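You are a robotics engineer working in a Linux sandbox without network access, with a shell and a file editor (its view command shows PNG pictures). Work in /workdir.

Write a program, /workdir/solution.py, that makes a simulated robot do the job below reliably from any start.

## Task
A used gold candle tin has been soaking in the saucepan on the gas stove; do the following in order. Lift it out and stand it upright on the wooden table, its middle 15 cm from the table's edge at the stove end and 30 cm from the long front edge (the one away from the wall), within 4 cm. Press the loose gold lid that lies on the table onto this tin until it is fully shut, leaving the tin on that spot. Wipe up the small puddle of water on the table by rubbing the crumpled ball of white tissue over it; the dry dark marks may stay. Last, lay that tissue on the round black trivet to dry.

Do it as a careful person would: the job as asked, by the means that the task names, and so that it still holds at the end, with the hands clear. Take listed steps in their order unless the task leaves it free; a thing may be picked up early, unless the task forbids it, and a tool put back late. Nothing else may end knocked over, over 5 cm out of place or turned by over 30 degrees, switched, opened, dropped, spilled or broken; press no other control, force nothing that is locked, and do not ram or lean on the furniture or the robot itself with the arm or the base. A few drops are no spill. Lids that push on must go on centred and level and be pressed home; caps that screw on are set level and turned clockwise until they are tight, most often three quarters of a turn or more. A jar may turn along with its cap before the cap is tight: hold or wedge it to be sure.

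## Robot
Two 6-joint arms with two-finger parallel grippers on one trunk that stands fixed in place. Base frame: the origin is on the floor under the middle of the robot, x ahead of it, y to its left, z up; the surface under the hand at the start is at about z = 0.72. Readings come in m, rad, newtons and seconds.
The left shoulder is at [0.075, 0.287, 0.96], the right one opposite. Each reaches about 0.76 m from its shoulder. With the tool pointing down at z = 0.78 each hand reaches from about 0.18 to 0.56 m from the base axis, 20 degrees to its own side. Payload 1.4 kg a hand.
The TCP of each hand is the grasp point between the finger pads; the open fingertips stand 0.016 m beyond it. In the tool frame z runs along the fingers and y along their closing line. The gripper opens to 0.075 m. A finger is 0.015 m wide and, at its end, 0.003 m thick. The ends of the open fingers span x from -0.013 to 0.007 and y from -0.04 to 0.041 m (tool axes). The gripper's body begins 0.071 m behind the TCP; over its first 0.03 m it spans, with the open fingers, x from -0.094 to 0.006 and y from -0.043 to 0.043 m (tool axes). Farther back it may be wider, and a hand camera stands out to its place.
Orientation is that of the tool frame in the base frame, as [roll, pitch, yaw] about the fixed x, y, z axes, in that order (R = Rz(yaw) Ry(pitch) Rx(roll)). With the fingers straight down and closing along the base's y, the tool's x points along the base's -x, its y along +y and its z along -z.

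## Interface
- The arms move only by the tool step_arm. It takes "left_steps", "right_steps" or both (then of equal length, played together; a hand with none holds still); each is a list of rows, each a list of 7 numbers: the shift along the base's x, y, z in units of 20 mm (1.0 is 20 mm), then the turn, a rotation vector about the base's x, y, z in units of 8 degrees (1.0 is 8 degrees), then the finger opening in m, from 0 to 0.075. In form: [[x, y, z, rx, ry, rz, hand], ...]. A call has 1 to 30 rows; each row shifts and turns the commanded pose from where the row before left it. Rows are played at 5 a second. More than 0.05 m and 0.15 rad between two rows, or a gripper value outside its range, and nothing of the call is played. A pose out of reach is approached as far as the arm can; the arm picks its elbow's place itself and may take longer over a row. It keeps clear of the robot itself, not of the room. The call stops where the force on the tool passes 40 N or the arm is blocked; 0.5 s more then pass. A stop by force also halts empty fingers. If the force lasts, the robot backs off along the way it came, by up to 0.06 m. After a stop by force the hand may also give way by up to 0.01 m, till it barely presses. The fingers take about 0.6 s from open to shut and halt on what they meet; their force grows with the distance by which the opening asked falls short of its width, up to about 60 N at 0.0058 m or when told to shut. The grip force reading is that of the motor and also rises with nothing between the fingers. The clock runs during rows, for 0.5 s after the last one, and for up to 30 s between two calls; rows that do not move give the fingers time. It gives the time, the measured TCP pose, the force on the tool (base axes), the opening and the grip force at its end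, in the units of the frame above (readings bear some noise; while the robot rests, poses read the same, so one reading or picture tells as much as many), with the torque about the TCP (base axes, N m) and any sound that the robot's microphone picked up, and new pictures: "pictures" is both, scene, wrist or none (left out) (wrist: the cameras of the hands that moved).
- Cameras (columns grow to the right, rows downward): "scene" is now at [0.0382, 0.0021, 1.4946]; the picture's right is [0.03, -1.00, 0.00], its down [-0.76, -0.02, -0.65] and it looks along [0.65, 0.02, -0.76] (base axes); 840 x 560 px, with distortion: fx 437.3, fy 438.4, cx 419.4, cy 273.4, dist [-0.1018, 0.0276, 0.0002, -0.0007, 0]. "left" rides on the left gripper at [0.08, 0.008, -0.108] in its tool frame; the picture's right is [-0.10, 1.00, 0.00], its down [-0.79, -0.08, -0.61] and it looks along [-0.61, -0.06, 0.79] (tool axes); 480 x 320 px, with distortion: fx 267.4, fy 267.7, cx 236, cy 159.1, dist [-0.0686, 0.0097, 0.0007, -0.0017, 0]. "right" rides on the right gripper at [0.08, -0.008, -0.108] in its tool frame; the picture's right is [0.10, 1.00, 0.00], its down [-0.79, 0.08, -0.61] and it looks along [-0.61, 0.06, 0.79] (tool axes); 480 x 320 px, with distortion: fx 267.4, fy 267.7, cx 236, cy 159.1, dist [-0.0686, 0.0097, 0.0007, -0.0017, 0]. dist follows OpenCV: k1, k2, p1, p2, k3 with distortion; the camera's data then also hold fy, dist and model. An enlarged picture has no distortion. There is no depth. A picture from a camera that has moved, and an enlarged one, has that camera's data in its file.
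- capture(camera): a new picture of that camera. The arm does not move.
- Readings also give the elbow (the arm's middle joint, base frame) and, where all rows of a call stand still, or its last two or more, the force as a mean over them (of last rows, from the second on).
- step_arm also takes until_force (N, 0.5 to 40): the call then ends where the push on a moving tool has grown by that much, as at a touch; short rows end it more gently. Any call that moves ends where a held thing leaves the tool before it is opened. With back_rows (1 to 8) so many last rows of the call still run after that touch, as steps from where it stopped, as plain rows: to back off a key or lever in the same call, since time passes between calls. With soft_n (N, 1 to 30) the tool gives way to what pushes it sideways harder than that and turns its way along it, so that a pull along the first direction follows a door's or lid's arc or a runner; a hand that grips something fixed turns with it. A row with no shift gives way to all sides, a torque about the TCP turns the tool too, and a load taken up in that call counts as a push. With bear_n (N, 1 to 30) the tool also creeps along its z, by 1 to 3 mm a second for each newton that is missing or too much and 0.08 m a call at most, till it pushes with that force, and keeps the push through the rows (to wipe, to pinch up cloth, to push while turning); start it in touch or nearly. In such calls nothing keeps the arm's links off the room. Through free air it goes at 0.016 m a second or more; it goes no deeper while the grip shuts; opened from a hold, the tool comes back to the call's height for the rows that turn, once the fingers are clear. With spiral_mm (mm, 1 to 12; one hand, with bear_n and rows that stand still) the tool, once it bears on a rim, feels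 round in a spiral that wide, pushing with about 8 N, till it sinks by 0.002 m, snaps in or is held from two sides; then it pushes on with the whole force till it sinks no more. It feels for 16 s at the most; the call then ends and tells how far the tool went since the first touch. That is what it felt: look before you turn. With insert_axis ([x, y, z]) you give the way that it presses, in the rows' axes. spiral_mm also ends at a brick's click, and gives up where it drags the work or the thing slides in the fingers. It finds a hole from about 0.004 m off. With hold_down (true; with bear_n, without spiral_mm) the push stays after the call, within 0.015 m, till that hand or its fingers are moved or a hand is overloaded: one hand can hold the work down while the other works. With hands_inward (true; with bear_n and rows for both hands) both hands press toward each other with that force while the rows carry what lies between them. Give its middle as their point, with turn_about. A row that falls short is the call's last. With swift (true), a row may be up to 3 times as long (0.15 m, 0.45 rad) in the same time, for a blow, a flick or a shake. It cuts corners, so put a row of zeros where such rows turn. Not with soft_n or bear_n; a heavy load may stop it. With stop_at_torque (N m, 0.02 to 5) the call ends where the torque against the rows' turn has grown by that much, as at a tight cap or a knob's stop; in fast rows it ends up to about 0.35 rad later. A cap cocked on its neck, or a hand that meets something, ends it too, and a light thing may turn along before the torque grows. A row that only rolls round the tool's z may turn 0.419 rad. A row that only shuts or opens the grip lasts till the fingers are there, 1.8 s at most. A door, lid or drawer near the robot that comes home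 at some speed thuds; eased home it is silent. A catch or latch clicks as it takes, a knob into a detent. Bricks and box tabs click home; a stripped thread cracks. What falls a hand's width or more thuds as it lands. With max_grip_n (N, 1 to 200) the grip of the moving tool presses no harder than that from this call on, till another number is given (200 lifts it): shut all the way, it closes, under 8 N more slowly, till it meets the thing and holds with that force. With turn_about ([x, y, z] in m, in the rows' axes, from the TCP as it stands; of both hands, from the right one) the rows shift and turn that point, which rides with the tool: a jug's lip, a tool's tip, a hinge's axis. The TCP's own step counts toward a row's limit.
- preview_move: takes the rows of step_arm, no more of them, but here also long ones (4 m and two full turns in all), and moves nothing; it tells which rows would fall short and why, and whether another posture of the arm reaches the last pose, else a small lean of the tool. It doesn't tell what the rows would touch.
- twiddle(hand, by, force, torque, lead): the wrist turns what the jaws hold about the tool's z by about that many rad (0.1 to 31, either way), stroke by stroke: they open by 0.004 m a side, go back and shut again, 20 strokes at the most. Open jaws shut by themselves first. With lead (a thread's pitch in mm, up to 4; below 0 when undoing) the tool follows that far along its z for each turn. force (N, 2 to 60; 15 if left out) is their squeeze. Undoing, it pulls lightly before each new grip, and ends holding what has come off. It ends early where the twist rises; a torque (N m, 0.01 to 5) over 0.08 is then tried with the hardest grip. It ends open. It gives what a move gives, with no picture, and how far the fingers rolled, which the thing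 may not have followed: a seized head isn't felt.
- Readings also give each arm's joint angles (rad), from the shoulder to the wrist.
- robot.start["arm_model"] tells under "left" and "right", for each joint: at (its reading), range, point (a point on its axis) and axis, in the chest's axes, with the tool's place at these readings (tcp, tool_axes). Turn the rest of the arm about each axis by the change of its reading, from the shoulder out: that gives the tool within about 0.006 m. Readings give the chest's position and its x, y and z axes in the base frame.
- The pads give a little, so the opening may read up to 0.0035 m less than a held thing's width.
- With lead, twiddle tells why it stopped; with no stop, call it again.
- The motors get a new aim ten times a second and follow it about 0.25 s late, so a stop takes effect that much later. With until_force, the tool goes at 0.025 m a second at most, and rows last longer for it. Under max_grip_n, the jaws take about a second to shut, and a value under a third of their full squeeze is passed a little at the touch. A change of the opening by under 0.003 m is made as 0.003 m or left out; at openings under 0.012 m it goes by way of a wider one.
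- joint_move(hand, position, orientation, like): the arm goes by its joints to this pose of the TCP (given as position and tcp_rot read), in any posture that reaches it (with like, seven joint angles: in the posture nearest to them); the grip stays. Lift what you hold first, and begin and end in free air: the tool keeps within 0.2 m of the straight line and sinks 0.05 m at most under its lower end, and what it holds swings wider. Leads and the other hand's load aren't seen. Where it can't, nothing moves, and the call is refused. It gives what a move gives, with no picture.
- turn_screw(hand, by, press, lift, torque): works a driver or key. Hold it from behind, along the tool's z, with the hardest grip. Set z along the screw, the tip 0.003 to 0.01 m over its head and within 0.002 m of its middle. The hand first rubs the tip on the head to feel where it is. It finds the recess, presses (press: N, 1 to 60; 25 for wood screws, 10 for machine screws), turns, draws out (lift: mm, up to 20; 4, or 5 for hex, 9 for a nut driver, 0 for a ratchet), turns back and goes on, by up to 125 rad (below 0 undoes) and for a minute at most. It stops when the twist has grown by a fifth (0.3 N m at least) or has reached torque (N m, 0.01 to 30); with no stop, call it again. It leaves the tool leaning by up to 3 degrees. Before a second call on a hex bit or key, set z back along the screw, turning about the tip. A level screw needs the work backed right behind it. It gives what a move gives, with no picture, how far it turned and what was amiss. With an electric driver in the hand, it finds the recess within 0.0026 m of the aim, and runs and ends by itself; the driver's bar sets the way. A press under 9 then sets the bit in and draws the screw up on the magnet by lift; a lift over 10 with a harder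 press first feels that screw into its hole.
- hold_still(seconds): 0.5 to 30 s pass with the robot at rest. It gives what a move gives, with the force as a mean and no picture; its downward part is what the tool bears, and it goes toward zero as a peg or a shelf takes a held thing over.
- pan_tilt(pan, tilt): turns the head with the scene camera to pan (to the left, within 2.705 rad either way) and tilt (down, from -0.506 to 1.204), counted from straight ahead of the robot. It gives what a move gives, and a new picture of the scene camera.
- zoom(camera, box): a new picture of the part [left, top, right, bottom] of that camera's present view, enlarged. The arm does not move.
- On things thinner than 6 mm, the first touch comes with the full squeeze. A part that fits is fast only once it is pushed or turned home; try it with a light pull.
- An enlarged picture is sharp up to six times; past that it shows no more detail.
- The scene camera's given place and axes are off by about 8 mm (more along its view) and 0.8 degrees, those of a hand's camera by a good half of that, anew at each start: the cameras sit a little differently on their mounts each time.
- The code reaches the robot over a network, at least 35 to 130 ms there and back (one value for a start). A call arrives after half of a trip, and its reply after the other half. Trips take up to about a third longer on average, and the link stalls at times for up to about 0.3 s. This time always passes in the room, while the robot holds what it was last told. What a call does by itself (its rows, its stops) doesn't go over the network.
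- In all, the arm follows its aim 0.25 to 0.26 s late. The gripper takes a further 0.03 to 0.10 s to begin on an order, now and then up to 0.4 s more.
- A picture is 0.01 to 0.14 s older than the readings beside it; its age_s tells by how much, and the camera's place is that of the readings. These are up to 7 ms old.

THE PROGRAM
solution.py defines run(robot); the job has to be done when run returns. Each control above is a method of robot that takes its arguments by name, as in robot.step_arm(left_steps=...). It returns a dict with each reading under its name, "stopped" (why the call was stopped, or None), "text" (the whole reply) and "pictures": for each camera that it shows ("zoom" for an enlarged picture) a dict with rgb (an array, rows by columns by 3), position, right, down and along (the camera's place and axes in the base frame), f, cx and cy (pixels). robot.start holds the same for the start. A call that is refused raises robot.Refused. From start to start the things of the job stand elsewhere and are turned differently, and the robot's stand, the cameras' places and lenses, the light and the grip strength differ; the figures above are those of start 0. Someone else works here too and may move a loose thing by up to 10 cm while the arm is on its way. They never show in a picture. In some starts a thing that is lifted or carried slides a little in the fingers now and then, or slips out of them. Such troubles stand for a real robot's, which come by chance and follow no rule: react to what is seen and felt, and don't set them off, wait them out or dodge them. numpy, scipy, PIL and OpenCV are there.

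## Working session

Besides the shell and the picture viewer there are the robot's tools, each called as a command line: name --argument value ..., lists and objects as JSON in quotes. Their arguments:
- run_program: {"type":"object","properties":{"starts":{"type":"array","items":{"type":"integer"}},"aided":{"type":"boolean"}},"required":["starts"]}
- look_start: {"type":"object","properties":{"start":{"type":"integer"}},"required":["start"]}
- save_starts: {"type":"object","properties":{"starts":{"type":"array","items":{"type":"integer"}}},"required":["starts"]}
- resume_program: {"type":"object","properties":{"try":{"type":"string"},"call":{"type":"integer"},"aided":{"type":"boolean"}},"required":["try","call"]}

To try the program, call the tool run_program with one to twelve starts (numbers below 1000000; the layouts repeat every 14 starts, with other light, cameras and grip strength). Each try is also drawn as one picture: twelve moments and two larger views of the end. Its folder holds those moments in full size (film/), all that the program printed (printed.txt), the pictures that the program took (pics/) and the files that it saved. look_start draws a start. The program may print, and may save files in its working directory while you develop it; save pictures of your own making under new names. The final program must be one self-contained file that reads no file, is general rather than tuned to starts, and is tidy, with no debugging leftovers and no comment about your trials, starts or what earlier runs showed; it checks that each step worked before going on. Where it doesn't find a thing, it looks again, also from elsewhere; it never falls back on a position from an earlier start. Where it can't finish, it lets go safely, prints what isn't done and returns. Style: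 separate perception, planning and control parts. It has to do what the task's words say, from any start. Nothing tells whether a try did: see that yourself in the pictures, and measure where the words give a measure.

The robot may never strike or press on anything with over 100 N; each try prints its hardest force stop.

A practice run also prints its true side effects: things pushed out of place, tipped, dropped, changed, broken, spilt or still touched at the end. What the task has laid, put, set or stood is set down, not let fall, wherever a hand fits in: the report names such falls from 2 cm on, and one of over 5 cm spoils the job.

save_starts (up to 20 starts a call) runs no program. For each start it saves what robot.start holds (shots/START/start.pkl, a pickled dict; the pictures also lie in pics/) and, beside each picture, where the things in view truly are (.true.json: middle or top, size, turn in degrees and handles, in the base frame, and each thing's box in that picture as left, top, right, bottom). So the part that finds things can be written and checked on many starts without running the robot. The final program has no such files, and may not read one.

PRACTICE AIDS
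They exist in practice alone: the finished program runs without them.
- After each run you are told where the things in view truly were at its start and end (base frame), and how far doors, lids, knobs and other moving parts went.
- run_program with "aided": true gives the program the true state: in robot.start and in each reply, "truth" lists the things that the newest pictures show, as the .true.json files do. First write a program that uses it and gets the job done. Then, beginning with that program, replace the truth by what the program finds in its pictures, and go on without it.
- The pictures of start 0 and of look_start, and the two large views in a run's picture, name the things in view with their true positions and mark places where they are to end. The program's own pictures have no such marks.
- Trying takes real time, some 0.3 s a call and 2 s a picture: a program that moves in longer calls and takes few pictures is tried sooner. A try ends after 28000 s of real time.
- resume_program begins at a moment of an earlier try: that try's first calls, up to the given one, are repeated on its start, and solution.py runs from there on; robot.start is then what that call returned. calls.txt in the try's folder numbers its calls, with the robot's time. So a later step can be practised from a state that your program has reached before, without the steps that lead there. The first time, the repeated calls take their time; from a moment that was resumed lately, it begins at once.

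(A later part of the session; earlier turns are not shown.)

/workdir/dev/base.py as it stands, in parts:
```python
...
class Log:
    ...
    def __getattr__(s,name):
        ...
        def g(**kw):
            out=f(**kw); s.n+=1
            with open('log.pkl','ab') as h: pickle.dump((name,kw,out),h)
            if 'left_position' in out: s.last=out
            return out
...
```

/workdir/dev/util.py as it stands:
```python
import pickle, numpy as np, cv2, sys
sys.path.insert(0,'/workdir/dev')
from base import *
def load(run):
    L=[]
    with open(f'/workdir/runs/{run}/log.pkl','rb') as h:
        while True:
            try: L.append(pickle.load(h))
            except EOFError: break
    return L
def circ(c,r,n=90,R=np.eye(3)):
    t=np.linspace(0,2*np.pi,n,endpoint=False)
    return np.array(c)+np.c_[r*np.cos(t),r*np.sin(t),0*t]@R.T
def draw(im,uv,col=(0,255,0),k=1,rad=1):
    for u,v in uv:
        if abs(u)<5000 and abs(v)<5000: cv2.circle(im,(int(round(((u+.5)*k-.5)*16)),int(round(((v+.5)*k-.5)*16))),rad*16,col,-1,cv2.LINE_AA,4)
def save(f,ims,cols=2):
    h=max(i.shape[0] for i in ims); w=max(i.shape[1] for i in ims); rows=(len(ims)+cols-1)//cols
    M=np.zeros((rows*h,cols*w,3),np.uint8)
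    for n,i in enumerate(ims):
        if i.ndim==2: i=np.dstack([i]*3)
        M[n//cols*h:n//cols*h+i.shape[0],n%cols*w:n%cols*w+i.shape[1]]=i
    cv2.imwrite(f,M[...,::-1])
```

```bash
cd /workdir; cat > dev/t.py <<'E'
from util import *
L=load('004_start0')
z=lambda n:L[n][2]['pictures']['zoom']['rgb']
im=z(8); f=cv2.GaussianBlur(im.astype(np.float32),(0,0),1)+5
l=np.log(f)
def nz(a): 
    lo,hi=np.percentile(a,[1,99]); return np.clip((a-lo)/(hi-lo)*255,0,255).astype(np.uint8)
save('dev/a.png',[z(5),z(6),im,nz(l[...,1]-l[...,0]),nz(l[...,2]-l[...,1]),nz(l[...,1])],3)
print(L[5][2]['pictures']['zoom']['f'],L[8][2]['pictures']['zoom']['f'])
E
python3 dev/t.py
```

```text
2112.7 591.8
```

View /workdir/dev/a.png

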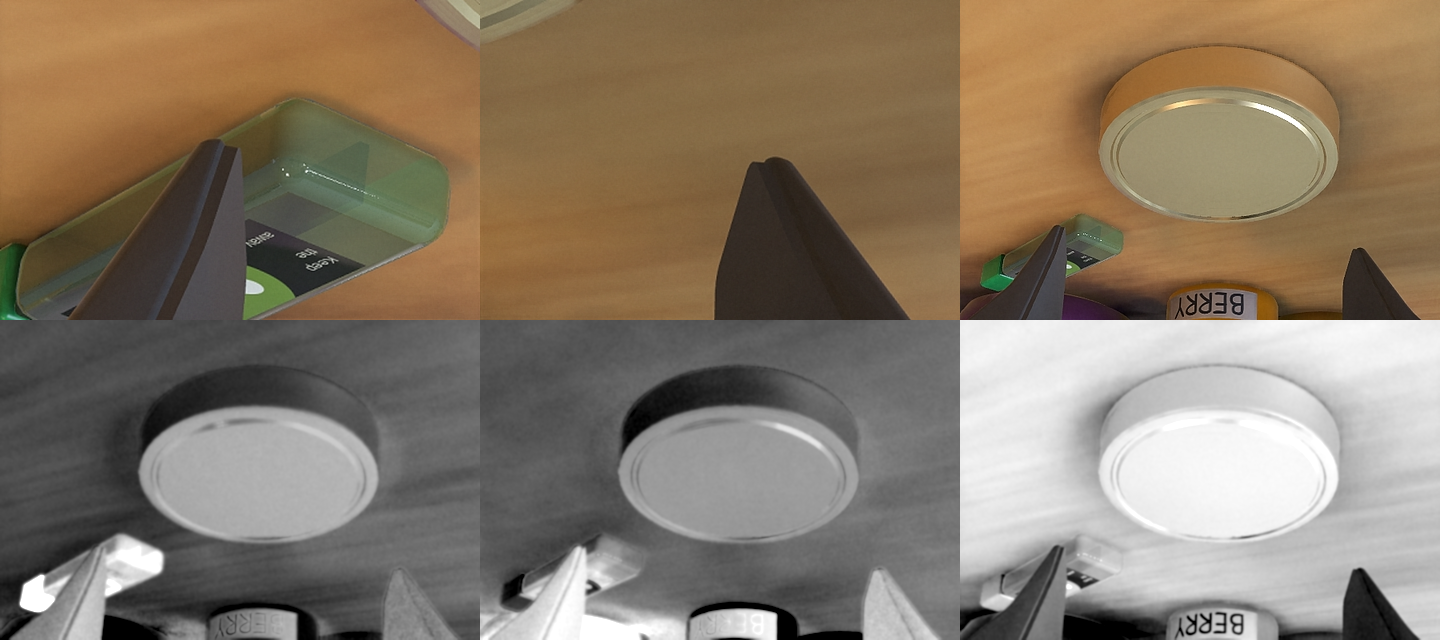

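```bash
cd /workdir; mkdir -p src; cat > src/a_head.py <<'E'
"""Lift a candle tin out of a saucepan, lid it, wipe up a puddle and lay the tissue on the trivet.

Parts: geometry, perception (pictures -> places), planning (places -> hand poses),
control (hand poses -> motor rows) and the job, which ties them together.
Lengths are in metres, angles in radians, places in the robot's base frame.
"""
from dataclasses import dataclass

import cv2
import numpy as np
from scipy import ndimage
from scipy.optimize import least_squares
from scipy.spatial.transform import Rotation

TABLE_Z = 0.72
TIN_RADIUS, TIN_HEIGHT = 0.034, 0.054
RIM_RADIUS = 0.033
LID_RADIUS, LID_HEIGHT = 0.0355, 0.012
PAN_RADIUS = 0.090
TRIVET_RADIUS, TRIVET_HEIGHT = 0.09, 0.018
SPOT_FROM_END, SPOT_FROM_FRONT = 0.15, 0.30
OPEN = 0.075
TIP = np.array([0.007, 0.0, 0.016])  # the fingertips' corner on the camera's side, tool frame
UP = np.array([0.0, 0.0, 1.0])


# ----------------------------------------------------------------------------------------------
# Geometry
# ----------------------------------------------------------------------------------------------

def unit(v):
    return v / np.linalg.norm(v, axis=-1, keepdims=True)


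def turn(rotvec):
    return Rotation.from_rotvec(rotvec).as_matrix()


def rotvec(matrix):
    return Rotation.from_matrix(matrix).as_rotvec()


def angle_between(a, b):
    return float(np.arctan2(np.linalg.norm(np.cross(a, b)), a @ b))


def align(a, b):
    """The least rotation that takes direction a to direction b."""
    axis = np.cross(a, b)
    size = np.linalg.norm(axis)
    return np.eye(3) if size < 1e-9 else turn(axis / size * angle_between(a, b))


def at_height(point, z):
    return np.array([point[0], point[1], z])


def flat_distance(a, b):
    return float(np.hypot(a[0] - b[0], a[1] - b[1]))


def heading(yaw):
    return np.array([np.cos(yaw), np.sin(yaw), 0.0])


def tool_axes(yaw, tilt):
    """Fingers that close level and lean by tilt from straight down toward the heading yaw."""
    return turn(UP * yaw) @ turn([0.0, -tilt, 0.0]) @ np.diag([-1.0, 1.0, -1.0])


@dataclass
class Ring:
    """A circle in space; support is the share of its outline that a picture showed."""
    centre: np.ndarray
    normal: np.ndarray
    radius: float
    support: float = 0.0

    def spokes(self, count):
        t = np.linspace(0, 2 * np.pi, count, endpoint=False)
        return np.c_[np.cos(t), np.sin(t), 0 * t] @ align(UP, self.normal).T

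    def points(self, count):
        return self.centre + self.radius * self.spokes(count)


E
cat > src/b_view.py <<'E'
# ----------------------------------------------------------------------------------------------
# Perception
# ----------------------------------------------------------------------------------------------

class View:
    """A picture with its lens and the camera's place (axes: rows right, down, along)."""

    def __init__(self, picture, position=None, axes=None):
        self.rgb = np.asarray(picture["rgb"], np.float32)
        self.size = np.array(self.rgb.shape[1::-1])
        self.position = np.array(picture["position"] if position is None else position, float)
        if axes is None:
            axes = Rotation.from_matrix([picture["right"], picture["down"], picture["along"]]).as_matrix()
        self.axes = axes
        self.focal = np.array([picture["f"], picture.get("fy", picture["f"])], float)
        self.middle = np.array([picture["cx"], picture["cy"]], float)
        self.dist = np.array(picture.get("dist", np.zeros(5)), float)

    def project(self, points):
        local = (np.asarray(points) - self.position) @ self.axes.T
        x, y = np.moveaxis(local[..., :2] / np.maximum(local[..., 2:], 1e-3), -1, 0)
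        if self.dist.any():
            k1, k2, p1, p2, k3 = self.dist
            r2 = np.minimum(x * x + y * y, 2.0)
            gain = 1 + r2 * (k1 + r2 * (k2 + r2 * k3))
            x, y = (x * gain + 2 * p1 * x * y + p2 * (r2 + 2 * x * x),
                    y * gain + 2 * p2 * x * y + p1 * (r2 + 2 * y * y))
        return np.stack([x, y], -1) * self.focal + self.middle

    def rays(self, pixels):
        pixels = np.asarray(pixels, float)
        flat = ((pixels - self.middle) / self.focal).reshape(-1, 1, 2)
        flat = cv2.undistortPoints(flat, np.eye(3), self.dist).reshape(pixels.shape)
        return unit(np.concatenate([flat, np.ones(flat.shape[:-1] + (1,))], -1) @ self.axes)

    def on_level(self, pixels, z):
        rays = self.rays(pixels)
        return self.position + rays * (z - self.position[2]) / rays[..., 2:]

    def inside(self, pixels, margin=0):
        return np.all((pixels >= margin) & (pixels <= self.size - 1 - margin), axis=-1)

    def pixel_size(self, point):
        return float((point - self.position) @ self.axes[2]) / self.focal[0]

    def box_around(self, points, margin=0.0):
        """A zoom box of the picture's own shape that holds the points."""
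        pixels = self.project(points)
        low, high = pixels.min(0), pixels.max(0)
        share = np.clip(((high - low) * (1 + margin) / self.size).max(), 1 / 6, 1.0)
        span = share * self.size
        corner = np.clip((low + high - span) / 2, 0, self.size - span)
        return [int(v) for v in np.r_[corner, corner + span]]


def blur(image, sigma):
    return cv2.GaussianBlur(image, (0, 0), sigma)


def sample(image, pixels):
    return ndimage.map_coordinates(image, [pixels[..., 1], pixels[..., 0]], order=1, mode="nearest")


def derivative(image, du, dv):
    return cv2.Sobel(image, cv2.CV_32F, du, dv, scale=1 / 8 if du + dv == 1 else 1 / 4)


class StepEdges:
    """Answers where a quantity falls off in a given direction, as at the border of a bright patch."""

    def __init__(self, image, contrast, sigma=1.2):
        smooth = blur(image / contrast, sigma) * sigma * np.sqrt(2 * np.pi)
        self.maps = [-derivative(smooth, 1, 0), -derivative(smooth, 0, 1)]

    @staticmethod
    def weights(normals):
        return [normals[..., 0], normals[..., 1]]


class LineEdges:
    """Answers where a thin bright line runs across a given direction."""

    def __init__(self, image, contrast, sigma):
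        smooth = blur(image / contrast, sigma) * 2 * sigma ** 2
        uu, uv, vv = (-derivative(smooth, *order) for order in ((2, 0), (1, 1), (0, 2)))
        self.maps = [uu, uv, vv]

    @staticmethod
    def weights(normals):
        u, v = normals[..., 0], normals[..., 1]
        return [u * u, 2 * u * v, v * v]


def outline(view, ring, count):
    """The ring's pixels and, at each, the direction that points out of the ring."""
    pixels = view.project(ring.points(count))
    along = np.roll(pixels, -1, 0) - np.roll(pixels, 1, 0)
    normals = unit(np.c_[along[:, 1], -along[:, 0]] + 1e-9)
    return pixels, normals * np.sign(np.sum(normals * (pixels - pixels.mean(0))))


def leaned(normal, a, b):
    return align(UP, normal) @ unit(np.array([a, b, 1.0]))


def ring_candidates(view, edges, guess, across, along, lean, keep=6):
    """The best places for the ring on a grid across and along the line of sight."""
    sight = unit(guess.centre - view.position)
    side = unit(np.cross(sight, view.axes[1]))
    distance = np.linalg.norm(guess.centre - view.position)
    step = max(guess.radius / 18, 2 * view.pixel_size(guess.centre))
    spread = 2 * int(np.ceil(0.7 * step / view.pixel_size(guess.centre))) + 1
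    directions = np.array([heading(a)[:2] for a in np.arange(16) * np.pi / 8])
    votes = np.array([cv2.dilate(np.clip(sum(float(w) * m for w, m in zip(edges.weights(d), edges.maps)), 0, 1),
                                 np.ones((spread, spread), np.uint8)) for d in directions])
    votes = np.pad(votes, ((0, 0), (1, 1), (1, 1)))

    def span(limit, pitch):
        return np.linspace(-limit, limit, 2 * int(round(limit / pitch)) + 1) if limit > pitch / 2 else [0.0]

    a, b, c = (g.reshape(-1, 1) for g in np.meshgrid(
        span(across, step), span(across, step), span(along, step * distance / guess.radius)))
    centres = guess.centre + a * side + b * np.cross(sight, side) + c * sight
    found = []
    for tip in span(lean, 0.07):
        ring = Ring(guess.centre, turn(side * tip) @ guess.normal, guess.radius)
        bins = np.argmax(outline(view, ring, 48)[1] @ directions.T, axis=1)
        pixels = view.project(centres[:, None] + ring.radius * ring.spokes(48))
        u, v = np.moveaxis(np.clip(np.rint(pixels) + 1, 0, view.size + 1).astype(int), -1, 0)
        scores = votes[bins, v, u].mean(1)
        found += [Ring(centres[i], ring.normal, ring.radius, scores[i]) for i in np.argsort(-scores)[:200]]
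    best = []
    for ring in sorted(found, key=lambda r: -r.support):
        if len(best) < keep and all(np.linalg.norm(np.cross(ring.centre - r.centre, sight)) > 1.5 * step for r in best):
            best.append(ring)
    return best, spread


def refine_ring(view, edges, ring, guess, along, lean, window):
    """Pulls the ring onto the nearest edges; the guess holds what the picture leaves open."""
    count = 120
    sight = unit(guess.centre - view.position)
    for reach in (window, 0.6 * window + 1, 3.0, 2.0):
        pixels, normals = outline(view, ring, count)
        offsets = np.linspace(-reach, reach, 2 * int(4 * reach) + 1)
        probes = pixels[:, None] + offsets[:, None] * normals[:, None]
        answer = sum(w[:, None] * sample(m, probes) for w, m in zip(edges.weights(normals), edges.maps))
        peak = answer.argmax(1)
        weight = np.clip(answer.max(1), 0, 1) * view.inside(pixels, 3) * (peak > 0) * (peak < len(offsets) - 1)
        targets = pixels + offsets[peak, None] * normals

        def moved(x, base=ring):
            return Ring(base.centre + x[:3] * 1e-3, leaned(base.normal, x[3] * 0.02, x[4] * 0.02), base.radius)

        def misses(x):
            return np.sum((view.project(moved(x).points(count)) - targets) * normals, axis=1)

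        def residuals(x):
            miss, trial = misses(x), moved(x)
            soft = np.sign(miss) * np.sqrt(np.log1p((miss / (0.25 * reach)) ** 2))
            return np.r_[np.sqrt(weight) * soft, 2 * (trial.normal - guess.normal) / max(lean, 1e-3),
                         2 * (trial.centre - guess.centre) @ sight / max(along, 1e-4)]

        x = least_squares(residuals, np.zeros(5), method="lm", max_nfev=60).x
        support = float(np.mean(weight * np.exp(-0.5 * misses(x) ** 2)))
        ring = moved(x)
        ring.support = support
    return ring


def fit_ring(view, edges, guess, across, along, lean):
    """The ring of the guess's size that the picture supports best, within the given limits of the guess."""
    candidates, spread = ring_candidates(view, edges, guess, across, along, lean)
    return max((refine_ring(view, edges, ring, guess, along, lean, spread) for ring in candidates),
               key=lambda ring: ring.support)


def wood_ratios(rgb):
    """Green and blue of the wood as shares of its red, in this camera's colour cast."""
    r, g, b = np.moveaxis(blur(rgb, 1.5) + 1, -1, 0)
    wood = (r > 60) & (r < 250) & (g < 0.88 * r) & (g > 0.5 * r) & (b < 0.85 * g)
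    if wood.mean() < 0.02:
        return 0.71, 0.42
    return float(np.median((g / r)[wood])), float(np.median((b / r)[wood]))


def lid_edges(view):
    """The lid's top is much paler in colour than the wood, which its side mirrors."""
    green, blue = wood_ratios(view.rgb)
    r, g, b = np.moveaxis(view.rgb, -1, 0)
    return StepEdges((g - green * r) + 0.5 * (b - blue * r), 0.14 * np.median(r) + 5)


def rim_edges(view, place):
    """The tin's rolled rim shows as a thin bright line."""
    brightness = np.log(view.rgb[..., :2].mean(-1) + 25)
    return LineEdges(brightness, 0.10, float(np.clip(0.0004 / view.pixel_size(place), 1.0, 2.2)))


E
cat > dev/t.py <<'E'
import time
from util import load,draw,save
exec(open('src/a_head.py').read()+open('src/b_view.py').read())
np.set_printoptions(linewidth=200,suppress=True)
L=load('002_start0'); ims=[]
for n,cam,kind,c in [(27,'zoom','rim',(0.389,0.233,0.802)),(26,'left','rim',(0.389,0.233,0.802)),(6,'zoom','rim',(0.389,0.233,0.802)),(7,'zoom','lid',(0.58,-0.042,0.732)),(14,'zoom','lid',(0.58,-0.042,0.732)),(15,'zoom','lid',(0.58,-0.042,0.732))]:
    v=View(L[n][2]['pictures'][cam]); c=np.array(c); t=time.time()
    g=Ring(c,UP,RIM_RADIUS if kind=='rim' else LID_RADIUS)
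    e=rim_edges(v,c) if kind=='rim' else lid_edges(v)
    r=fit_ring(v,e,g,0.025,0.025,0.08)
    print(n,kind,((r.centre-c)*1e3).round(1),np.degrees(r.normal[:2]).round(1),round(r.support,2),round(time.time()-t,2))
    im=v.rgb.astype(np.uint8); draw(im,v.project(r.points(30))); ims.append(cv2.resize(im,(480,320),interpolation=cv2.INTER_AREA))
save('dev/a.png',ims,3)
L=load('004_start0'); g=Ring(np.array((0.58,-0.042,0.732)),UP,LID_RADIUS)
B=np.array([[-np.sin(.454),np.cos(.454),0],heading(.454),UP])
for n in range(8,109,4):
    v=View(L[n][2]['pictures']['zoom'])
    r=fit_ring(v,lid_edges(v),g,0.015,0.02,0.08)
    print(n,(B@(r.centre-g.centre)*1e3).round(1),np.degrees(B@r.normal)[:2].round(2),round(r.support,2))
E
python3 dev/t.py
```

```text
27 rim [-4.2 -6.5  0.6] [-0.6  3.4] 0.71 0.6
26 rim [-4.6 -6.4  1. ] [0.4 3.2] 0.97 0.48
6 rim [ 7.2  2.1 -8. ] [-1.  -0.6] 0.96 0.47Traceback (most recent call last):
  File "/workdir/dev/t.py", line 9, in <module>
    e=rim_edges(v,c) if kind=='rim' else lid_edges(v)
                                         ~~~~~~~~~^^^
  File "<string>", line 277, in lid_edges
  File "<string>", line 159, in __init__
  File "<string>", line 151, in derivative
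cv2.error: OpenCV(4.12.0) /io/opencv/modules/imgproc/src/filter.simd.hpp:3096: error: (-213:The function/feature is not implemented) Unsupported combination of buffer format (=6), and destination format (=5) in function 'getLinearColumnFilter'
```

View /workdir/dev/a.png

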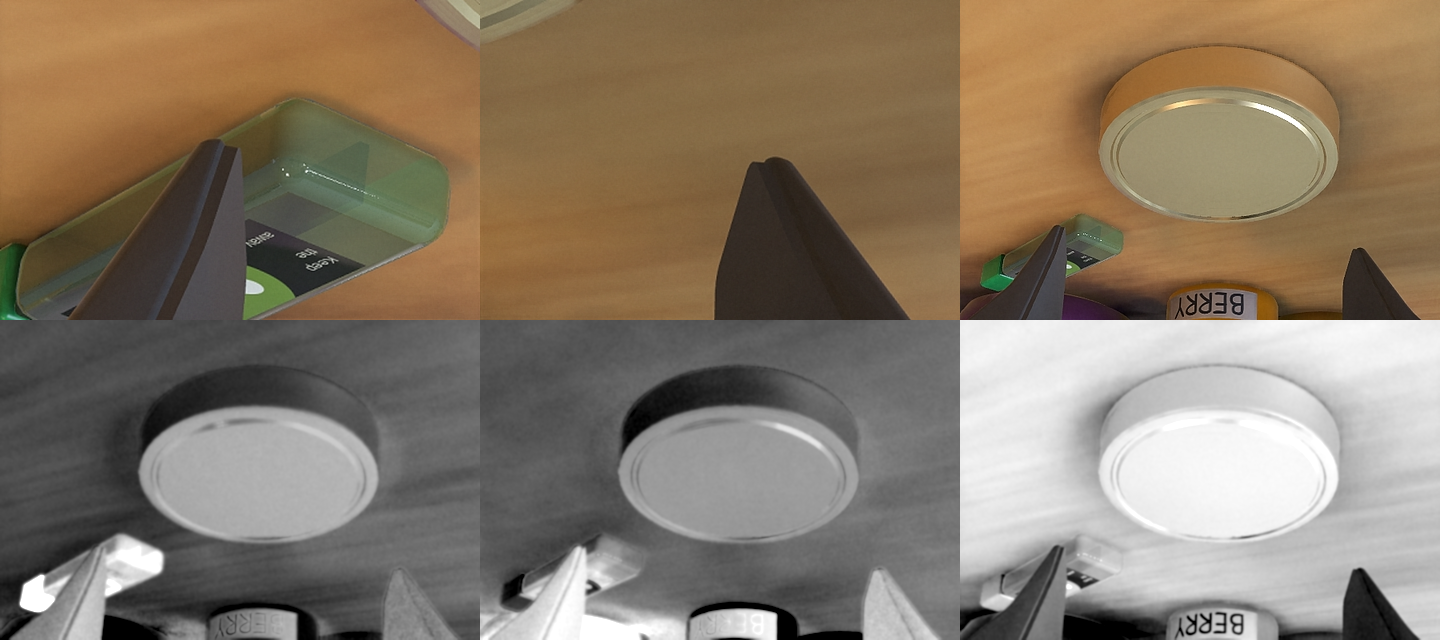

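```bash
cd /workdir; sed -i 's/return cv2.Sobel(image, cv2.CV_32F/return cv2.Sobel(image.astype(np.float32), cv2.CV_32F/' src/b_view.py; python3 dev/t.py
```

```text
27 rim [-4.2 -6.5  0.6] [-0.6  3.4] 0.71 0.57
26 rim [-4.6 -6.4  1. ] [0.4 3.2] 0.97 0.46
6 rim [ 7.2  2.1 -8. ] [-1.  -0.6] 0.96 0.44
7 lid [ 17.5  -2.1 -21.4] [-0.4 -0.5] 0.97 0.4
14 lid [  8.1  11.7 -11.7] [0.6 0.4] 0.94 0.28
15 lid [  8.2  11.8 -11.8] [0.5 0.4] 0.77 0.49
8 [  7.2  12.7 -11.4] [0.19 0.74] 0.91
12 [  7.2  12.6 -11.1] [0.19 0.81] 0.9
16 [  7.2  12.7 -11.4] [0.17 0.73] 0.91
20 [  6.3  12.8 -11.2] [0.16 0.73] 0.9
24 [  4.4  13.1 -11.4] [0.17 0.7 ] 0.89
28 [  4.3  12.8 -11.1] [0.17 0.79] 0.89
32 [  4.3  12.5 -11.2] [0.15 0.78] 0.9
36 [  5.   12.9 -11.5] [0.13 0.78] 0.89
40 [  6.3  13.1 -11.6] [0.12 0.74] 0.9
44 [  6.6  13.  -11.5] [0.11 0.72] 0.91
48 [  7.   13.6 -11.7] [0. 0.] 0.78
52 [  7.1  13.3 -10.7] [0.16 0.69] 0.91
56 [  6.5  12.6 -10.8] [0.18 0.75] 0.91
60 [  6.7  12.9 -10.6] [0.17 0.63] 0.88
64 [  6.8  13.3 -10.5] [0.05 0.62] 0.86
68 [  6.5  12.9 -10.6] [0.06 0.68] 0.85
72 [  7.2  13.5 -10.6] [0.05 0.68] 0.85
76 [  6.9  12.8 -10.9] [0.13 0.7 ] 0.89
80 [  7.1  12.9 -10.8] [0.15 0.75] 0.87
84 [  6.7  13.  -10.9] [0.13 0.71] 0.89
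88 [  7.   13.  -10.9] [0.13 0.72] 0.89
92 [  6.7  13.  -11.1] [0.08 0.74] 0.89
96 [  6.3  12.9 -11.2] [0.13 0.69] 0.9
100 [  6.5  12.7 -11.2] [0.13 0.72] 0.89
104 [  6.7  12.7 -11.2] [0.12 0.77] 0.88
108 [  6.7  12.7 -11.1] [0.12 0.79] 0.88
```

```bash
cd /workdir; python3 - <<'E'
s=open('src/b_view.py').read()
a=s.index('def refine_ring'); b=s.index('def fit_ring')
s=s[:a]+'''def refine_ring(view, edges, ring, guess, along, lean, window):
    """Pulls the ring onto the nearest edges; the guess holds what the picture leaves open."""
    count = 120
    sight = unit(guess.centre - view.position)

    def shifted(x):
        return Ring(ring.centre + x[:3], leaned(ring.normal, x[3], x[4]), ring.radius)

    def residuals(trial):
        return np.r_[np.sum((view.project(trial.points(count)) - targets) * normals, axis=1),
                     (trial.normal - guess.normal) / max(lean, 1e-3),
                     (trial.centre - guess.centre) @ sight / max(along, 1e-4)]

    for reach in (window, 0.6 * window + 1, 3.0, 2.0):
        pixels, normals = outline(view, ring, count)
        offsets = np.linspace(-reach, reach, 2 * int(4 * reach) + 1)
        probes = pixels[:, None] + offsets[:, None] * normals[:, None]
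        answer = sum(w[:, None] * sample(m, probes) for w, m in zip(edges.weights(normals), edges.maps))
        peak = answer.argmax(1)
        strength = np.clip(answer.max(1), 0, 1) * view.inside(pixels, 3) * (peak > 0) * (peak < len(offsets) - 1)
        targets = pixels + offsets[peak, None] * normals
        start = residuals(ring)
        slopes = np.array([residuals(shifted(x)) - start for x in np.eye(5) * 1e-4]).T / 1e-4
        misses = start
        for scale in reach * np.array([1.0, 0.6, 0.4, 0.25, 0.25]):
            weights = np.r_[strength / (1 + (misses[:count] / scale) ** 2), np.ones(4)]
            x = -np.linalg.solve(slopes.T * weights @ slopes + np.eye(5), slopes.T * weights @ start)
            misses = start + slopes @ x
        ring = shifted(x)
        ring.support = float(np.mean(strength * np.exp(-0.5 * misses[:count] ** 2)))
    return ring


'''+s[b:]
s+='''def camera_from_fingertips(view, gap):
    """The hand camera's true place in the tool frame, from the open fingertips seen against the wood.

    The view is in tool axes. Returns None unless both tips show cleanly.
    """
    pitch = 0.0001
    xs, ys = np.arange(0.020, -0.016, -pitch), np.arange(-0.06, 0.06, pitch)
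    grid = np.stack(np.broadcast_arrays(xs[:, None], ys[None, :], TIP[2]), -1)
    warmth = sample(blur(view.rgb[..., 0] - 0.6 * view.rgb[..., 2], 1.0), view.project(grid))
    apexes, faces = [], []
    for sign in (-1, 1):
        near = (sign * ys > gap / 2 - 0.013) & (sign * ys < gap / 2 + 0.02)
        patch, across = warmth[:, near][:, ::sign], ys[near][::sign]
        dark, bright = np.percentile(patch[-60:], 15), np.median(patch[:120])
        labels, _ = ndimage.label(ndimage.binary_opening(patch < (dark + bright) / 2, iterations=2))
        sizes = np.bincount(labels[-20:].ravel(), minlength=2)
        finger = labels == 1 + sizes[1:].argmax()
        top = finger.any(1).argmax()
        if bright - dark < 20 or not 5 < top < len(xs) - 100:
            return None
        inner = across[finger[top + 30:top + 90].argmax(1)]
        if np.ptp(inner) > 0.002 or not 0.002 < finger[top + 25].sum() * pitch < 0.007:
            return None
        apexes.append(xs[top])
        faces.append(np.median(inner))
    if abs(apexes[0] - apexes[1]) > 0.002:
        return None
    seen = np.array([np.mean(apexes), np.mean(faces), TIP[2]])
    return TIP - (seen - view.position) * gap / (faces[1] - faces[0])


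'''
open('src/b_view.py','w').write(s)
E
cat > src/d_kin.py <<'E'
# ----------------------------------------------------------------------------------------------
# Planning
# ----------------------------------------------------------------------------------------------

class Kinematics:
    """One arm's six moving joints, from the shoulder to the wrist."""

    ELBOW = 2

    def __init__(self, model, chest):
        limits = np.array(model["range"])
        self.moving = np.flatnonzero(limits[:, 1] > limits[:, 0])
        self.low, self.high = limits[self.moving].T
        self.zero = np.array(model["at"])[self.moving]
        self.points = np.array(model["point"])[self.moving] + chest
        self.axes = unit(np.array(model["axis"])[self.moving])
        self.tcp = np.array(model["tcp"]) + chest
        self.tool = Rotation.from_matrix(np.array(model["tool_axes"]).T).as_matrix()

    def forward(self, joints):
        """The tool's place and axes, and their change with each joint."""
        rotation, shift, points, axes = np.eye(3), np.zeros(3), [], []
        for point, axis, step in zip(self.points, self.axes, turn(self.axes * (joints - self.zero)[:, None])):
            points.append(rotation @ point + shift)
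            axes.append(rotation @ axis)
            rotation = rotation @ step
            shift = points[-1] - rotation @ point
        place = rotation @ self.tcp + shift
        return place, rotation @ self.tool, np.c_[np.cross(axes, place - np.array(points)), axes].T

    def inverse(self, place, axes, seed, margin=-0.03):
        """Joint angles for the pose that keep the margin from their limits, or None."""
        joints = np.array(seed, float)
        for _ in range(40):
            here, facing, jacobian = self.forward(joints)
            miss = np.r_[place - here, rotvec(axes @ facing.T)]
            if np.abs(miss).max() < 2e-5:
                fits = np.all(joints >= self.low + margin) and np.all(joints <= self.high - margin)
                return joints if fits else None
            step = np.linalg.solve(jacobian.T @ jacobian + 1e-5 * np.eye(6), jacobian.T @ miss)
            joints = np.clip(joints + step / max(1.0, np.abs(step).max() / 0.4), self.low - 0.03, self.high + 0.03)
        return None

    def bearing(self, place):
        """The heading from the shoulder to the place."""
        return float(np.arctan2(*(place - self.points[0])[1::-1]))

    def solve(self, place, axes, margin=0.05):
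        """Joint angles for the pose in the elbow-up posture, or None."""
        swing = self.zero[0] + self.axes[0, 2] * (self.bearing(place) - self.bearing(self.points[3]))
        return self.inverse(place, axes, [swing, 0.7, 1.5, 0.6, np.pi / 2, 0.0], margin)


E
cat > src/e_ctl.py <<'E'
# ----------------------------------------------------------------------------------------------
# Control
# ----------------------------------------------------------------------------------------------

class Setback(Exception):
    """A step did not work out; the job looks again and decides what to do next."""


class Link:
    """The robot's controls, remembering the newest readings."""

    def __init__(self, robot):
        self.robot = robot
        self.readings = robot.start

    def call(self, control, **arguments):
        try:
            reply = getattr(self.robot, control)(**arguments)
        except self.robot.Refused as refusal:
            raise Setback(f"{control} was refused: {refusal}") from refusal
        if "left_position" in reply:
            self.readings = reply
        return reply


class Arm:
    """One soft arm. Each joint trails its aim by a friction band, which is learnt and made up for."""

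    ROW_SHIFT, ROW_TURN = 0.02, np.radians(8)
    BAND = np.array([0.002, 0.014, 0.010, 0.009, 0.003, 0.002])
    LEAST_STEP = np.array([0.0004, 0.0008, 0.0012, 0.0015, 0.0015, 0.002])

    def __init__(self, link, side):
        self.link, self.side = link, side
        start = link.readings
        self.kinematics = Kinematics(start["arm_model"][side], np.array(start["chest position"]))
        self.aim = self.pose()
        self.sag, self.band = np.zeros(6), self.BAND.copy()
        self.opening = OPEN
        place, axes = self.pose()
        camera = View(start["pictures"][side])
        self.lens = start["pictures"][side]
        self.camera_place, self.camera_axes = (camera.position - place) @ axes, camera.axes @ axes
        self.calibrated = False

    def read(self, name):
        return np.array(self.link.readings[f"{self.side}_{name}"], float)

    def pose(self):
        return self.read("position"), Rotation.from_euler("xyz", self.read("tcp_rot")).as_matrix()

    def gap(self):
        return float(self.read("finger_gap"))

    def joints(self):
        read = self.read("joint angles")[self.kinematics.moving]
        matched = self.kinematics.inverse(*self.pose(), read)
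        return read if matched is None else matched

    def play(self, aims, **options):
        """Plays one row for each aimed pose; tells why the arm stopped, if it did."""
        rows = []
        for place, axes in aims:
            shift, swing = place - self.aim[0], rotvec(axes @ self.aim[1].T)
            parts = int(max(np.linalg.norm(shift) / 0.045, np.linalg.norm(swing) / 0.14)) + 1
            row = np.r_[shift / self.ROW_SHIFT, swing / self.ROW_TURN] / parts
            rows += [row.tolist() + [self.opening]] * parts
            self.aim = place, axes
        for first in range(0, len(rows), 30):
            reply = self.link.call("step_arm", **{f"{self.side}_steps": rows[first:first + 30]}, **options)
            if reply["stopped"]:
                self.aim, self.sag = self.pose(), np.zeros(6)
                return reply["stopped"]
        return None

    def move(self, place, axes, speed=0.12, straight=True, **options):
        """Takes the tool to the pose, on a straight line or else by the shortest way of its joints."""
        here, facing = self.pose()
        start = self.joints()
        goal = self.kinematics.inverse(place, axes, start) if straight else self.kinematics.solve(place, axes, 0.0)
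        if goal is None:
            raise Setback(f"the {self.side} hand does not reach {place.round(3)}")
        swing = rotvec(axes @ facing.T)
        count = int(max(np.linalg.norm(place - here), 0.2 * np.linalg.norm(swing)) / (0.2 * speed)) + 1
        shares = np.linspace(0, 1, count + 1 + (count > 2))
        if count > 2:
            shares = 0.5 * shares + 0.25 * (1 - np.cos(np.pi * shares))
        path = [start]
        for share in shares[1:]:
            point = start + share * (goal - start)
            if straight:
                exact = self.kinematics.inverse(here + share * (place - here), turn(share * swing) @ facing, point)
                point = point if exact is None else exact
            path.append(point)
        steps = np.diff(path, axis=0)
        ways = np.sign(steps) * (np.abs(steps) * len(steps) > self.LEAST_STEP)
        aims = np.array(path) + self.sag + self.band * np.vstack([ways[:1], ways])
        stopped = self.play([self.kinematics.forward(aim)[:2] for aim in aims], **options)
        if not stopped:
            self.learn_friction(aims[-1], start, ways[-1], steps[-1] * len(steps))
        return stopped

    def learn_friction(self, aim, start, ways, pace):
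        reached = self.joints()
        surprise = aim - reached - self.sag - self.band * ways
        slid = ((reached - start) * ways > 0.003) & (np.abs(pace) > 0.003)
        short = (surprise * ways > 0) & (ways != 0)
        surprise = np.clip(surprise, -0.03, 0.03) * np.where(slid, 1.0, 0.5 * short)
        self.sag += 0.6 * surprise
        self.band = np.clip(self.band + 0.25 * surprise * ways, 0.3 * self.BAND, 2.5 * self.BAND)

    def go(self, place, axes, speed=0.12, straight=True, within=None):
        """A move through free air; with within, it is trimmed until the tool reads that near."""
        for _ in range(4):
            stopped = self.move(place, axes, speed, straight)
            if stopped:
                raise Setback(f"the {self.side} arm stopped: {stopped}")
            if within is None or np.linalg.norm(self.pose()[0] - place) < within:
                return

    def fingers(self, opening, **options):
        self.opening = opening
        self.play([self.aim] * 4, **options)
        return self.gap()

    def mounted(self, picture):
        place, axes = self.pose()
        return View(picture, place + axes @ self.camera_place, self.camera_axes @ axes.T)

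    def look(self, points=None, margin=0.3):
        """The hand camera's picture, enlarged round the points if any are given."""
        if points is None:
            return self.mounted(self.link.call("capture", camera=self.side)["pictures"][self.side])
        box = self.mounted(self.lens).box_around(points, margin)
        return self.mounted(self.link.call("zoom", camera=self.side, box=box)["pictures"]["zoom"])

    def calibrate_camera(self):
        """Finds how the hand camera sits on its mount, from the open fingertips."""
        place, axes = self.pose()
        corners = np.array([[x, y, TIP[2]] for x in (0.02, -0.016) for y in (-0.058, 0.058)])
        view = self.look(place + corners @ axes.T, 0.0)
        view.position, view.axes = self.camera_place, self.camera_axes
        found = camera_from_fingertips(view, self.gap())
        if found is not None and np.linalg.norm(found - self.camera_place) < 0.018:
            self.camera_place, self.calibrated = found, True
        return self.calibrated


E
cat > dev/devwrap.py <<'E'

# ---- development only ----
import pickle as _pk
class _Log:
    def __init__(s,robot):
        s.r=robot; s.start=robot.start; s.Refused=robot.Refused; s.n=0; s.truth={}; s._t(robot.start)
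        _pk.dump(('start',{},robot.start),open('log.pkl','wb'))
    def _t(s,o):
        for t in o.get('truth',[]) or []:
            if t['name']=='tin lid' and abs(t['size'][0]-0.071)>1e-4: continue
            s.truth[t['name']]=t
    def __getattr__(s,name):
        f=getattr(s.r,name)
        def g(**kw):
            out=f(**kw); s.n+=1; s._t(out)
            with open('log.pkl','ab') as h: _pk.dump((name,kw,out),h)
            if out.get('stopped'): print(s.n,'STOPPED',out['stopped'])
            for l in out.get('text','').split('\n'):
                if 'sound' in l or 'hear' in l or 'micro' in l: print(s.n,l)
            return out
        return g
np.set_printoptions(linewidth=200,suppress=True,precision=4)
E
cat > dev/e4.py <<'E'
def tr(b,*names):
    for n in names:
        t=b.truth[n]; print('   truth',n,t['centre'],'tilt',t.get('tilt'),t.get('foot_top_z'))
def servo(b,arm,ring,edges,yaw,tilt,fwd,heights,name):
    across=0.025
    for k,h in enumerate(heights):
        v=arm.look(ring.points(12),0.7 if k==0 else 0.3)
        ring=fit_ring(v,edges(v,ring.centre),ring,across,across,0.08 if k==0 else 0.03); across=0.008
        C=align(UP,ring.normal); R=C@tool_axes(yaw,tilt)
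        p,Rm=arm.pose(); F=C@turn(UP*yaw)
        print(b.n,name,'sup',round(ring.support,2),'c',ring.centre,'n',np.degrees(ring.normal[:2]).round(1),'ring-tcp (fwd,lat,up)',((ring.centre-p)@F*1e3).round(1),'rot',np.degrees(rotvec(R@Rm.T)).round(1))
        if h is None: break
        tgt=ring.centre+F@np.array([-fwd,0,h])
        arm.go(tgt,R,0.06)
        print('      err',((arm.pose()[0]-tgt)@F*1e3).round(1),'sag',(arm.sag*1e3).round(),'band',(arm.band*1e3).round())
    return ring
def run(robot):
    b=_Log(robot); link=Link(b); L,Rr=Arm(link,'left'),Arm(link,'right'); r=np.radians
    L.go(np.array([0.26,0.48,0.99]),tool_axes(r(20),r(10)),0.2,False)
    Rr.go(np.array([0.24,-0.52,0.99]),tool_axes(r(-30),r(10)),0.2,False)
    link.call('pan_tilt',pan=-0.1,tilt=1.0)
    tin=np.array(b.truth['used tin']['centre'])+[0,0,0.027]; lid=np.array(b.truth['tin lid']['centre'])+[0,0,0.006]
    spot=np.array(b.truth['table middle']['top'])+[-0.156,0.085,0]
    ys=L.kinematics.bearing(spot)
    for tilt in r(np.arange(22,40,2)):
        q=L.kinematics.solve(spot+UP*0.13,tool_axes(ys,tilt))
        if q is not None and q[2]>0.6: break
    print('tilt',np.degrees(tilt))
    L.go(spot+UP*0.2-0.05*heading(ys),tool_axes(ys,tilt),0.2,False)
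    L.go(spot+UP*0.1-0.04*heading(ys),tool_axes(ys,tilt))
    print(L.camera_place,L.calibrate_camera(),L.camera_place)
    L.go(spot+UP*0.2-0.05*heading(ys),tool_axes(ys,tilt))
    yt=L.kinematics.bearing(tin)
    L.go(at_height(tin,0.92),tool_axes(yt,tilt),0.2,False)
    L.go(tin+UP*0.065,tool_axes(yt,tilt))
    ring=servo(b,L,Ring(tin,UP,RIM_RADIUS),rim_edges,yt,tilt,0.003,[0.04,0.026,0.024,-0.010,None],'tin')
    print('gap',L.fingers(0.0,max_grip_n=25),L.read('grip_force')); tr(b,'used tin')
    p,R=L.pose(); L.go(p+UP*0.115,R,0.08)
    rel=(ring.centre-p)@R; nrel=ring.normal@R; p,R=L.pose()
    ring=servo(b,L,Ring(p+R@rel,R@nrel,RIM_RADIUS),rim_edges,yt,tilt,0,[None],'held'); tr(b,'used tin')
    L.go(spot+UP*0.18-0.02*heading(ys),tool_axes(ys,tilt),0.12,False)
    L.go(spot+UP*0.075,tool_axes(ys,tilt),0.1); link.call('capture',camera='scene'); tr(b,'used tin'); print(L.pose()[0],L.read('ft_force'))
    print(L.move(spot+UP*0.02,tool_axes(ys,tilt),0.02,until_force=6)); print(link.readings['text'])
    link.call('capture',camera='scene'); tr(b,'used tin')
    L.play([L.aim]*3); print(L.pose()[0],L.read('ft_force'))
    L.fingers(OPEN); print(L.pose()[0],L.read('ft_force'))
    p,R=L.pose(); L.go(p+UP*0.06,R,0.05); link.call('capture',camera='scene'); tr(b,'used tin')
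    L.go(spot+UP*0.2-0.05*heading(ys),tool_axes(ys,tilt))
    L.go(np.array([0.26,0.48,0.99]),tool_axes(r(20),r(10)),0.2,False)
    v=View(link.call('capture',camera='scene')['pictures']['scene']); tr(b,'used tin')
    link.call('zoom',camera='scene',box=v.box_around(Ring(spot+UP*0.04,UP,0.06).points(8)))
    yl=Rr.kinematics.bearing(lid)+r(25)
    for tilt in r(np.arange(26,48,2)):
        q=Rr.kinematics.solve(lid+UP*0.06,tool_axes(yl,tilt))
        if q is not None and q[2]>0.6: break
    print('tilt',np.degrees(tilt))
    c=spot+[0.0,-0.12,0.1]
    Rr.go(c+UP*0.08,tool_axes(r(0),r(15)),0.2,False); Rr.go(c,tool_axes(r(0),r(15)))
    print(Rr.camera_place,Rr.calibrate_camera(),Rr.camera_place)
    Rr.go(lid+UP*0.12-0.03*heading(yl),tool_axes(yl,tilt),0.15,False)
    Rr.go(lid+UP*0.065-0.005*heading(yl),tool_axes(yl,tilt))
    ring=servo(b,Rr,Ring(lid,UP,LID_RADIUS),lambda v,c:lid_edges(v),yl,tilt,0.005,[0.04,0.026,0.024,0.007,None],'lid')
    print('gap',Rr.fingers(0.0,max_grip_n=25),Rr.read('grip_force')); 
    ring=servo(b,Rr,ring,lambda v,c:lid_edges(v),yl,tilt,0.005,[None],'lid gripped'); tr(b,'tin lid')
    p,R=Rr.pose(); Rr.go(p+UP*0.04,R,0.05)
    rel=(ring.centre-p)@R; nrel=ring.normal@R; p,R=Rr.pose()
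    ring=servo(b,Rr,Ring(p+R@rel,R@nrel,LID_RADIUS),lambda v,c:lid_edges(v),yl,tilt,0,[None],'held'); tr(b,'tin lid')
    print('in tool',(ring.centre-p)@R,ring.normal@R)
    Rr.go(p+UP*0.06,R)
    tin=np.array(b.truth['used tin']['centre'])+[0,0,0.027]; yt=Rr.kinematics.bearing(tin)
    for h in (0.08,0.06,0.045):
        Rr.go(tin+UP*h,tool_axes(yt,tilt),0.1); Rr.look(np.r_[Ring(tin,UP,0.05).points(8),Ring(tin+UP*h,UP,0.045).points(8)],0.1); tr(b,'tin lid','used tin')
    link.call('zoom',camera='scene',box=v.box_around(Ring(spot+UP*0.06,UP,0.06).points(8)))
E
cat src/a_head.py src/b_view.py src/d_kin.py src/e_ctl.py dev/devwrap.py dev/e4.py > solution.py; python3 -c "
exec(open('solution.py').read())
import pickle
st=pickle.load(open('shots/0/start.pkl','rb'))
K=Kinematics(st['arm_model']['left'],np.array(st['chest position']))
print(K.solve(np.array([0.26,0.48,0.99]),tool_axes(.3,.2)))
K=Kinematics(st['arm_model']['right'],np.array(st['chest position']))
print(K.solve(np.array([0.24,-0.52,0.99]),tool_axes(-.5,.2)))
"
```

```text
[-0.7172 -0.0273  1.7962  1.1896  1.4902 -0.4098]
[-0.8721  0.03    1.7393  1.1857  1.4985 -0.3654]
```

run_program --starts '[0]' --aided true

```text
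start 0: the program ran to its end; ended at 80 s after 60 calls; force stops 0; side effects: used tin/cap is still touched; picture: runs/005_start0/film.png
truly, at the start (base frame, m): used tin middle [0.389, 0.233, 0.775], turned -45.0 degrees; table middle top [0.601, -0.177, 0.72], turned -45.0 degrees; crumpled tissue middle [0.658, -0.157, 0.729], its own corners [[0.613, -0.15, 0.726], [0.663, -0.19, 0.72], [0.699, -0.158, 0.72], [0.656, -0.124, 0.721]], 61% lying open; trivet top [0.556, -0.457, 0.738], turned -122.0 degrees; saucepan middle [0.431, 0.176, 0.785], turned -57.0 degrees; tin lid middle [0.58, -0.042, 0.726], turned -45.0 degrees; gas knob middle [0.272, 0.213, 0.644], turned to -0.0 degrees (shut 0.0, open -120.0)
truly, at the end (base frame, m): used tin middle [0.443, -0.092, 0.747], turned -74.0 degrees; table middle top [0.601, -0.177, 0.72], turned -45.0 degrees; crumpled tissue middle [0.658, -0.157, 0.729], its own corners [[0.613, -0.15, 0.726], [0.663, -0.19, 0.72], [0.699, -0.158, 0.72], [0.656, -0.124, 0.721]], 61% lying open; tin lid middle [0.444, -0.092, 0.808], turned -68.0 degrees; lighter middle [0.69, -0.062, 0.726], turned -15.0 degrees; tin lid middle [0.701, 0.035, 0.751], turned -43.0 degrees; candle tin middle [0.701, 0.035, 0.738], turned -43.0 degrees; saucepan middle [0.431, 0.176, 0.785], turned -57.0 degrees; tin lid middle [0.704, 0.103, 0.769], turned -51.0 degrees; candle tin middle [0.704, 0.103, 0.747], turned -51.0 degrees; bottle cap middle [0.754, 0.054, 0.772], turned -60.0 degrees; plastic bowl middle [0.78, -0.033, 0.742], turned -45.0 degrees; wooden stick middle [0.783, -0.025, 0.765], turned -103.0 degrees; oil bottle middle [0.754, 0.054, 0.749], turned -60.0 degrees; pen cap middle [0.623, 0.198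, 0.724], turned -108.0 degrees; bottle cap middle [0.692, 0.158, 0.772], turned -37.0 degrees
truly, parts that move: gas knob turns from 0 (shut) to -120 (open) degrees: -0 at the start, -0 to -0 on the way, -0 at the end
, -0.337]
right_elbow: [0.0811, -0.3238, 1.224]
left joints allow a turn about the tool's z of: [2.094, -2.094]
chest position: [-0.0001, -0.0, 0.96]
chest axes: [[1.0, 0.0, 0.0], [0.0, 1.0, 0.0], [0.0, 0.0, 1.0]]
head pan, tilt: [-0.101, 1.0]
stopped in row 2 (left hand): the force on the tool changed by as much as was asked; the commanded pose now lies on the row's line, as far along as the tool got
   truth used tin [0.451, -0.093, 0.768] tilt 5 [0.737, 0.799]
[ 0.4446 -0.0907  0.7923] [-0.4  0.6 -0.8]
[ 0.4441 -0.0902  0.7924] [-3.7  3.6 -1.1]
   truth used tin [0.443, -0.092, 0.747] tilt 0 [0.72, 0.774]
   truth used tin [0.443, -0.092, 0.747] tilt 0 [0.72, 0.774]
tilt 26.0
[ 0.0798 -0.0075 -0.1079] True [ 0.0827 -0.0128 -0.1179]
40 lid sup 0.97 c [ 0.5819 -0.0377  0.7271] n [0.3 0.1] ring-tcp (fwd,lat,up) [  8.6   2.6 -71.7] rot [-0.1  1.  -0.1]
      err [ 1.1 -1.2  1.6] sag [ 1.  3. -4.  4. -7. -4.] band [ 1. 12.  6. 10.  6.  4.]
42 lid sup 0.96 c [ 0.5816 -0.0374  0.7282] n [ 0.4 -0. ] ring-tcp (fwd,lat,up) [  4.    1.5 -40.5] rot [0.1 0.3 0. ]
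      err [-1.1  1.8 -3.3] sag [ 1.  1. -7.  4. -8. -4.] band [ 1. 11.  5. 10.  6.  4.]
44 lid sup 0.91 c [ 0.5817 -0.0376  0.728 ] n [0.4 0.1] ring-tcp (fwd,lat,up) [  6.   -1.9 -22.9] rot [ 0.2 -0.3 -0.1]
      err [ 5.  -1.9  5. ] sag [ 0.  1. 11.  2. -8. -4.] band [ 1. 11.  3. 11.  6.  4.]
46 lid sup 0.95 c [ 0.5822 -0.0385  0.7277] n [ 0.3 -0. ] ring-tcp (fwd,lat,up) [ -0.5   0.9 -29.3] rot [-0.2  0.7  0.1]
      err [-0.5  1.5  3. ] sag [ 1.  7.  8. -2. -3. -4.] band [ 1. 13.  3. 12.  4.  4.]
48 lid sup 0.48 c [ 0.5821 -0.0379  0.7276] n [2.  0.9] ring-tcp (fwd,lat,up) [ 6.1 -1.1 -9.9] rot [-1.2  1.4 -0.1]
gap 0.0692 22.6
50 lid gripped sup 0.77 c [ 0.5803 -0.0373  0.7287] n [0.4 0.3] ring-tcp (fwd,lat,up) [ 5.2  0.6 -8.6] rot [-0.7 -0.2 -0.2]
   truth tin lid [0.578, -0.041, 0.726] tilt 0 [0.72, 0.732]
52 held sup 0.74 c [ 0.573  -0.0403  0.7575] n [1.8 0.9] ring-tcp (fwd,lat,up) [ 5.2  0.7 -8.7] rot [-0.5 -0.5 -0.2]
   truth tin lid [0.571, -0.044, 0.753] tilt 2 [0.746, 0.761]
in tool [-0.0008  0.0006  0.0101] [-0.4399  0.0125 -0.898 ]
   truth tin lid [0.448, -0.09, 0.846] tilt 1 [0.839, 0.853]
   truth used tin [0.443, -0.092, 0.747] tilt 0 [0.72, 0.774]
   truth tin lid [0.442, -0.093, 0.82] tilt 1 [0.814, 0.827]
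   truth used tin [0.443, -0.092, 0.747] tilt 0 [0.72, 0.774]
   truth tin lid [0.444, -0.092, 0.808] tilt 1 [0.801, 0.814]
   truth used tin [0.443, -0.092, 0.747] tilt 0 [0.72, 0.774]
```

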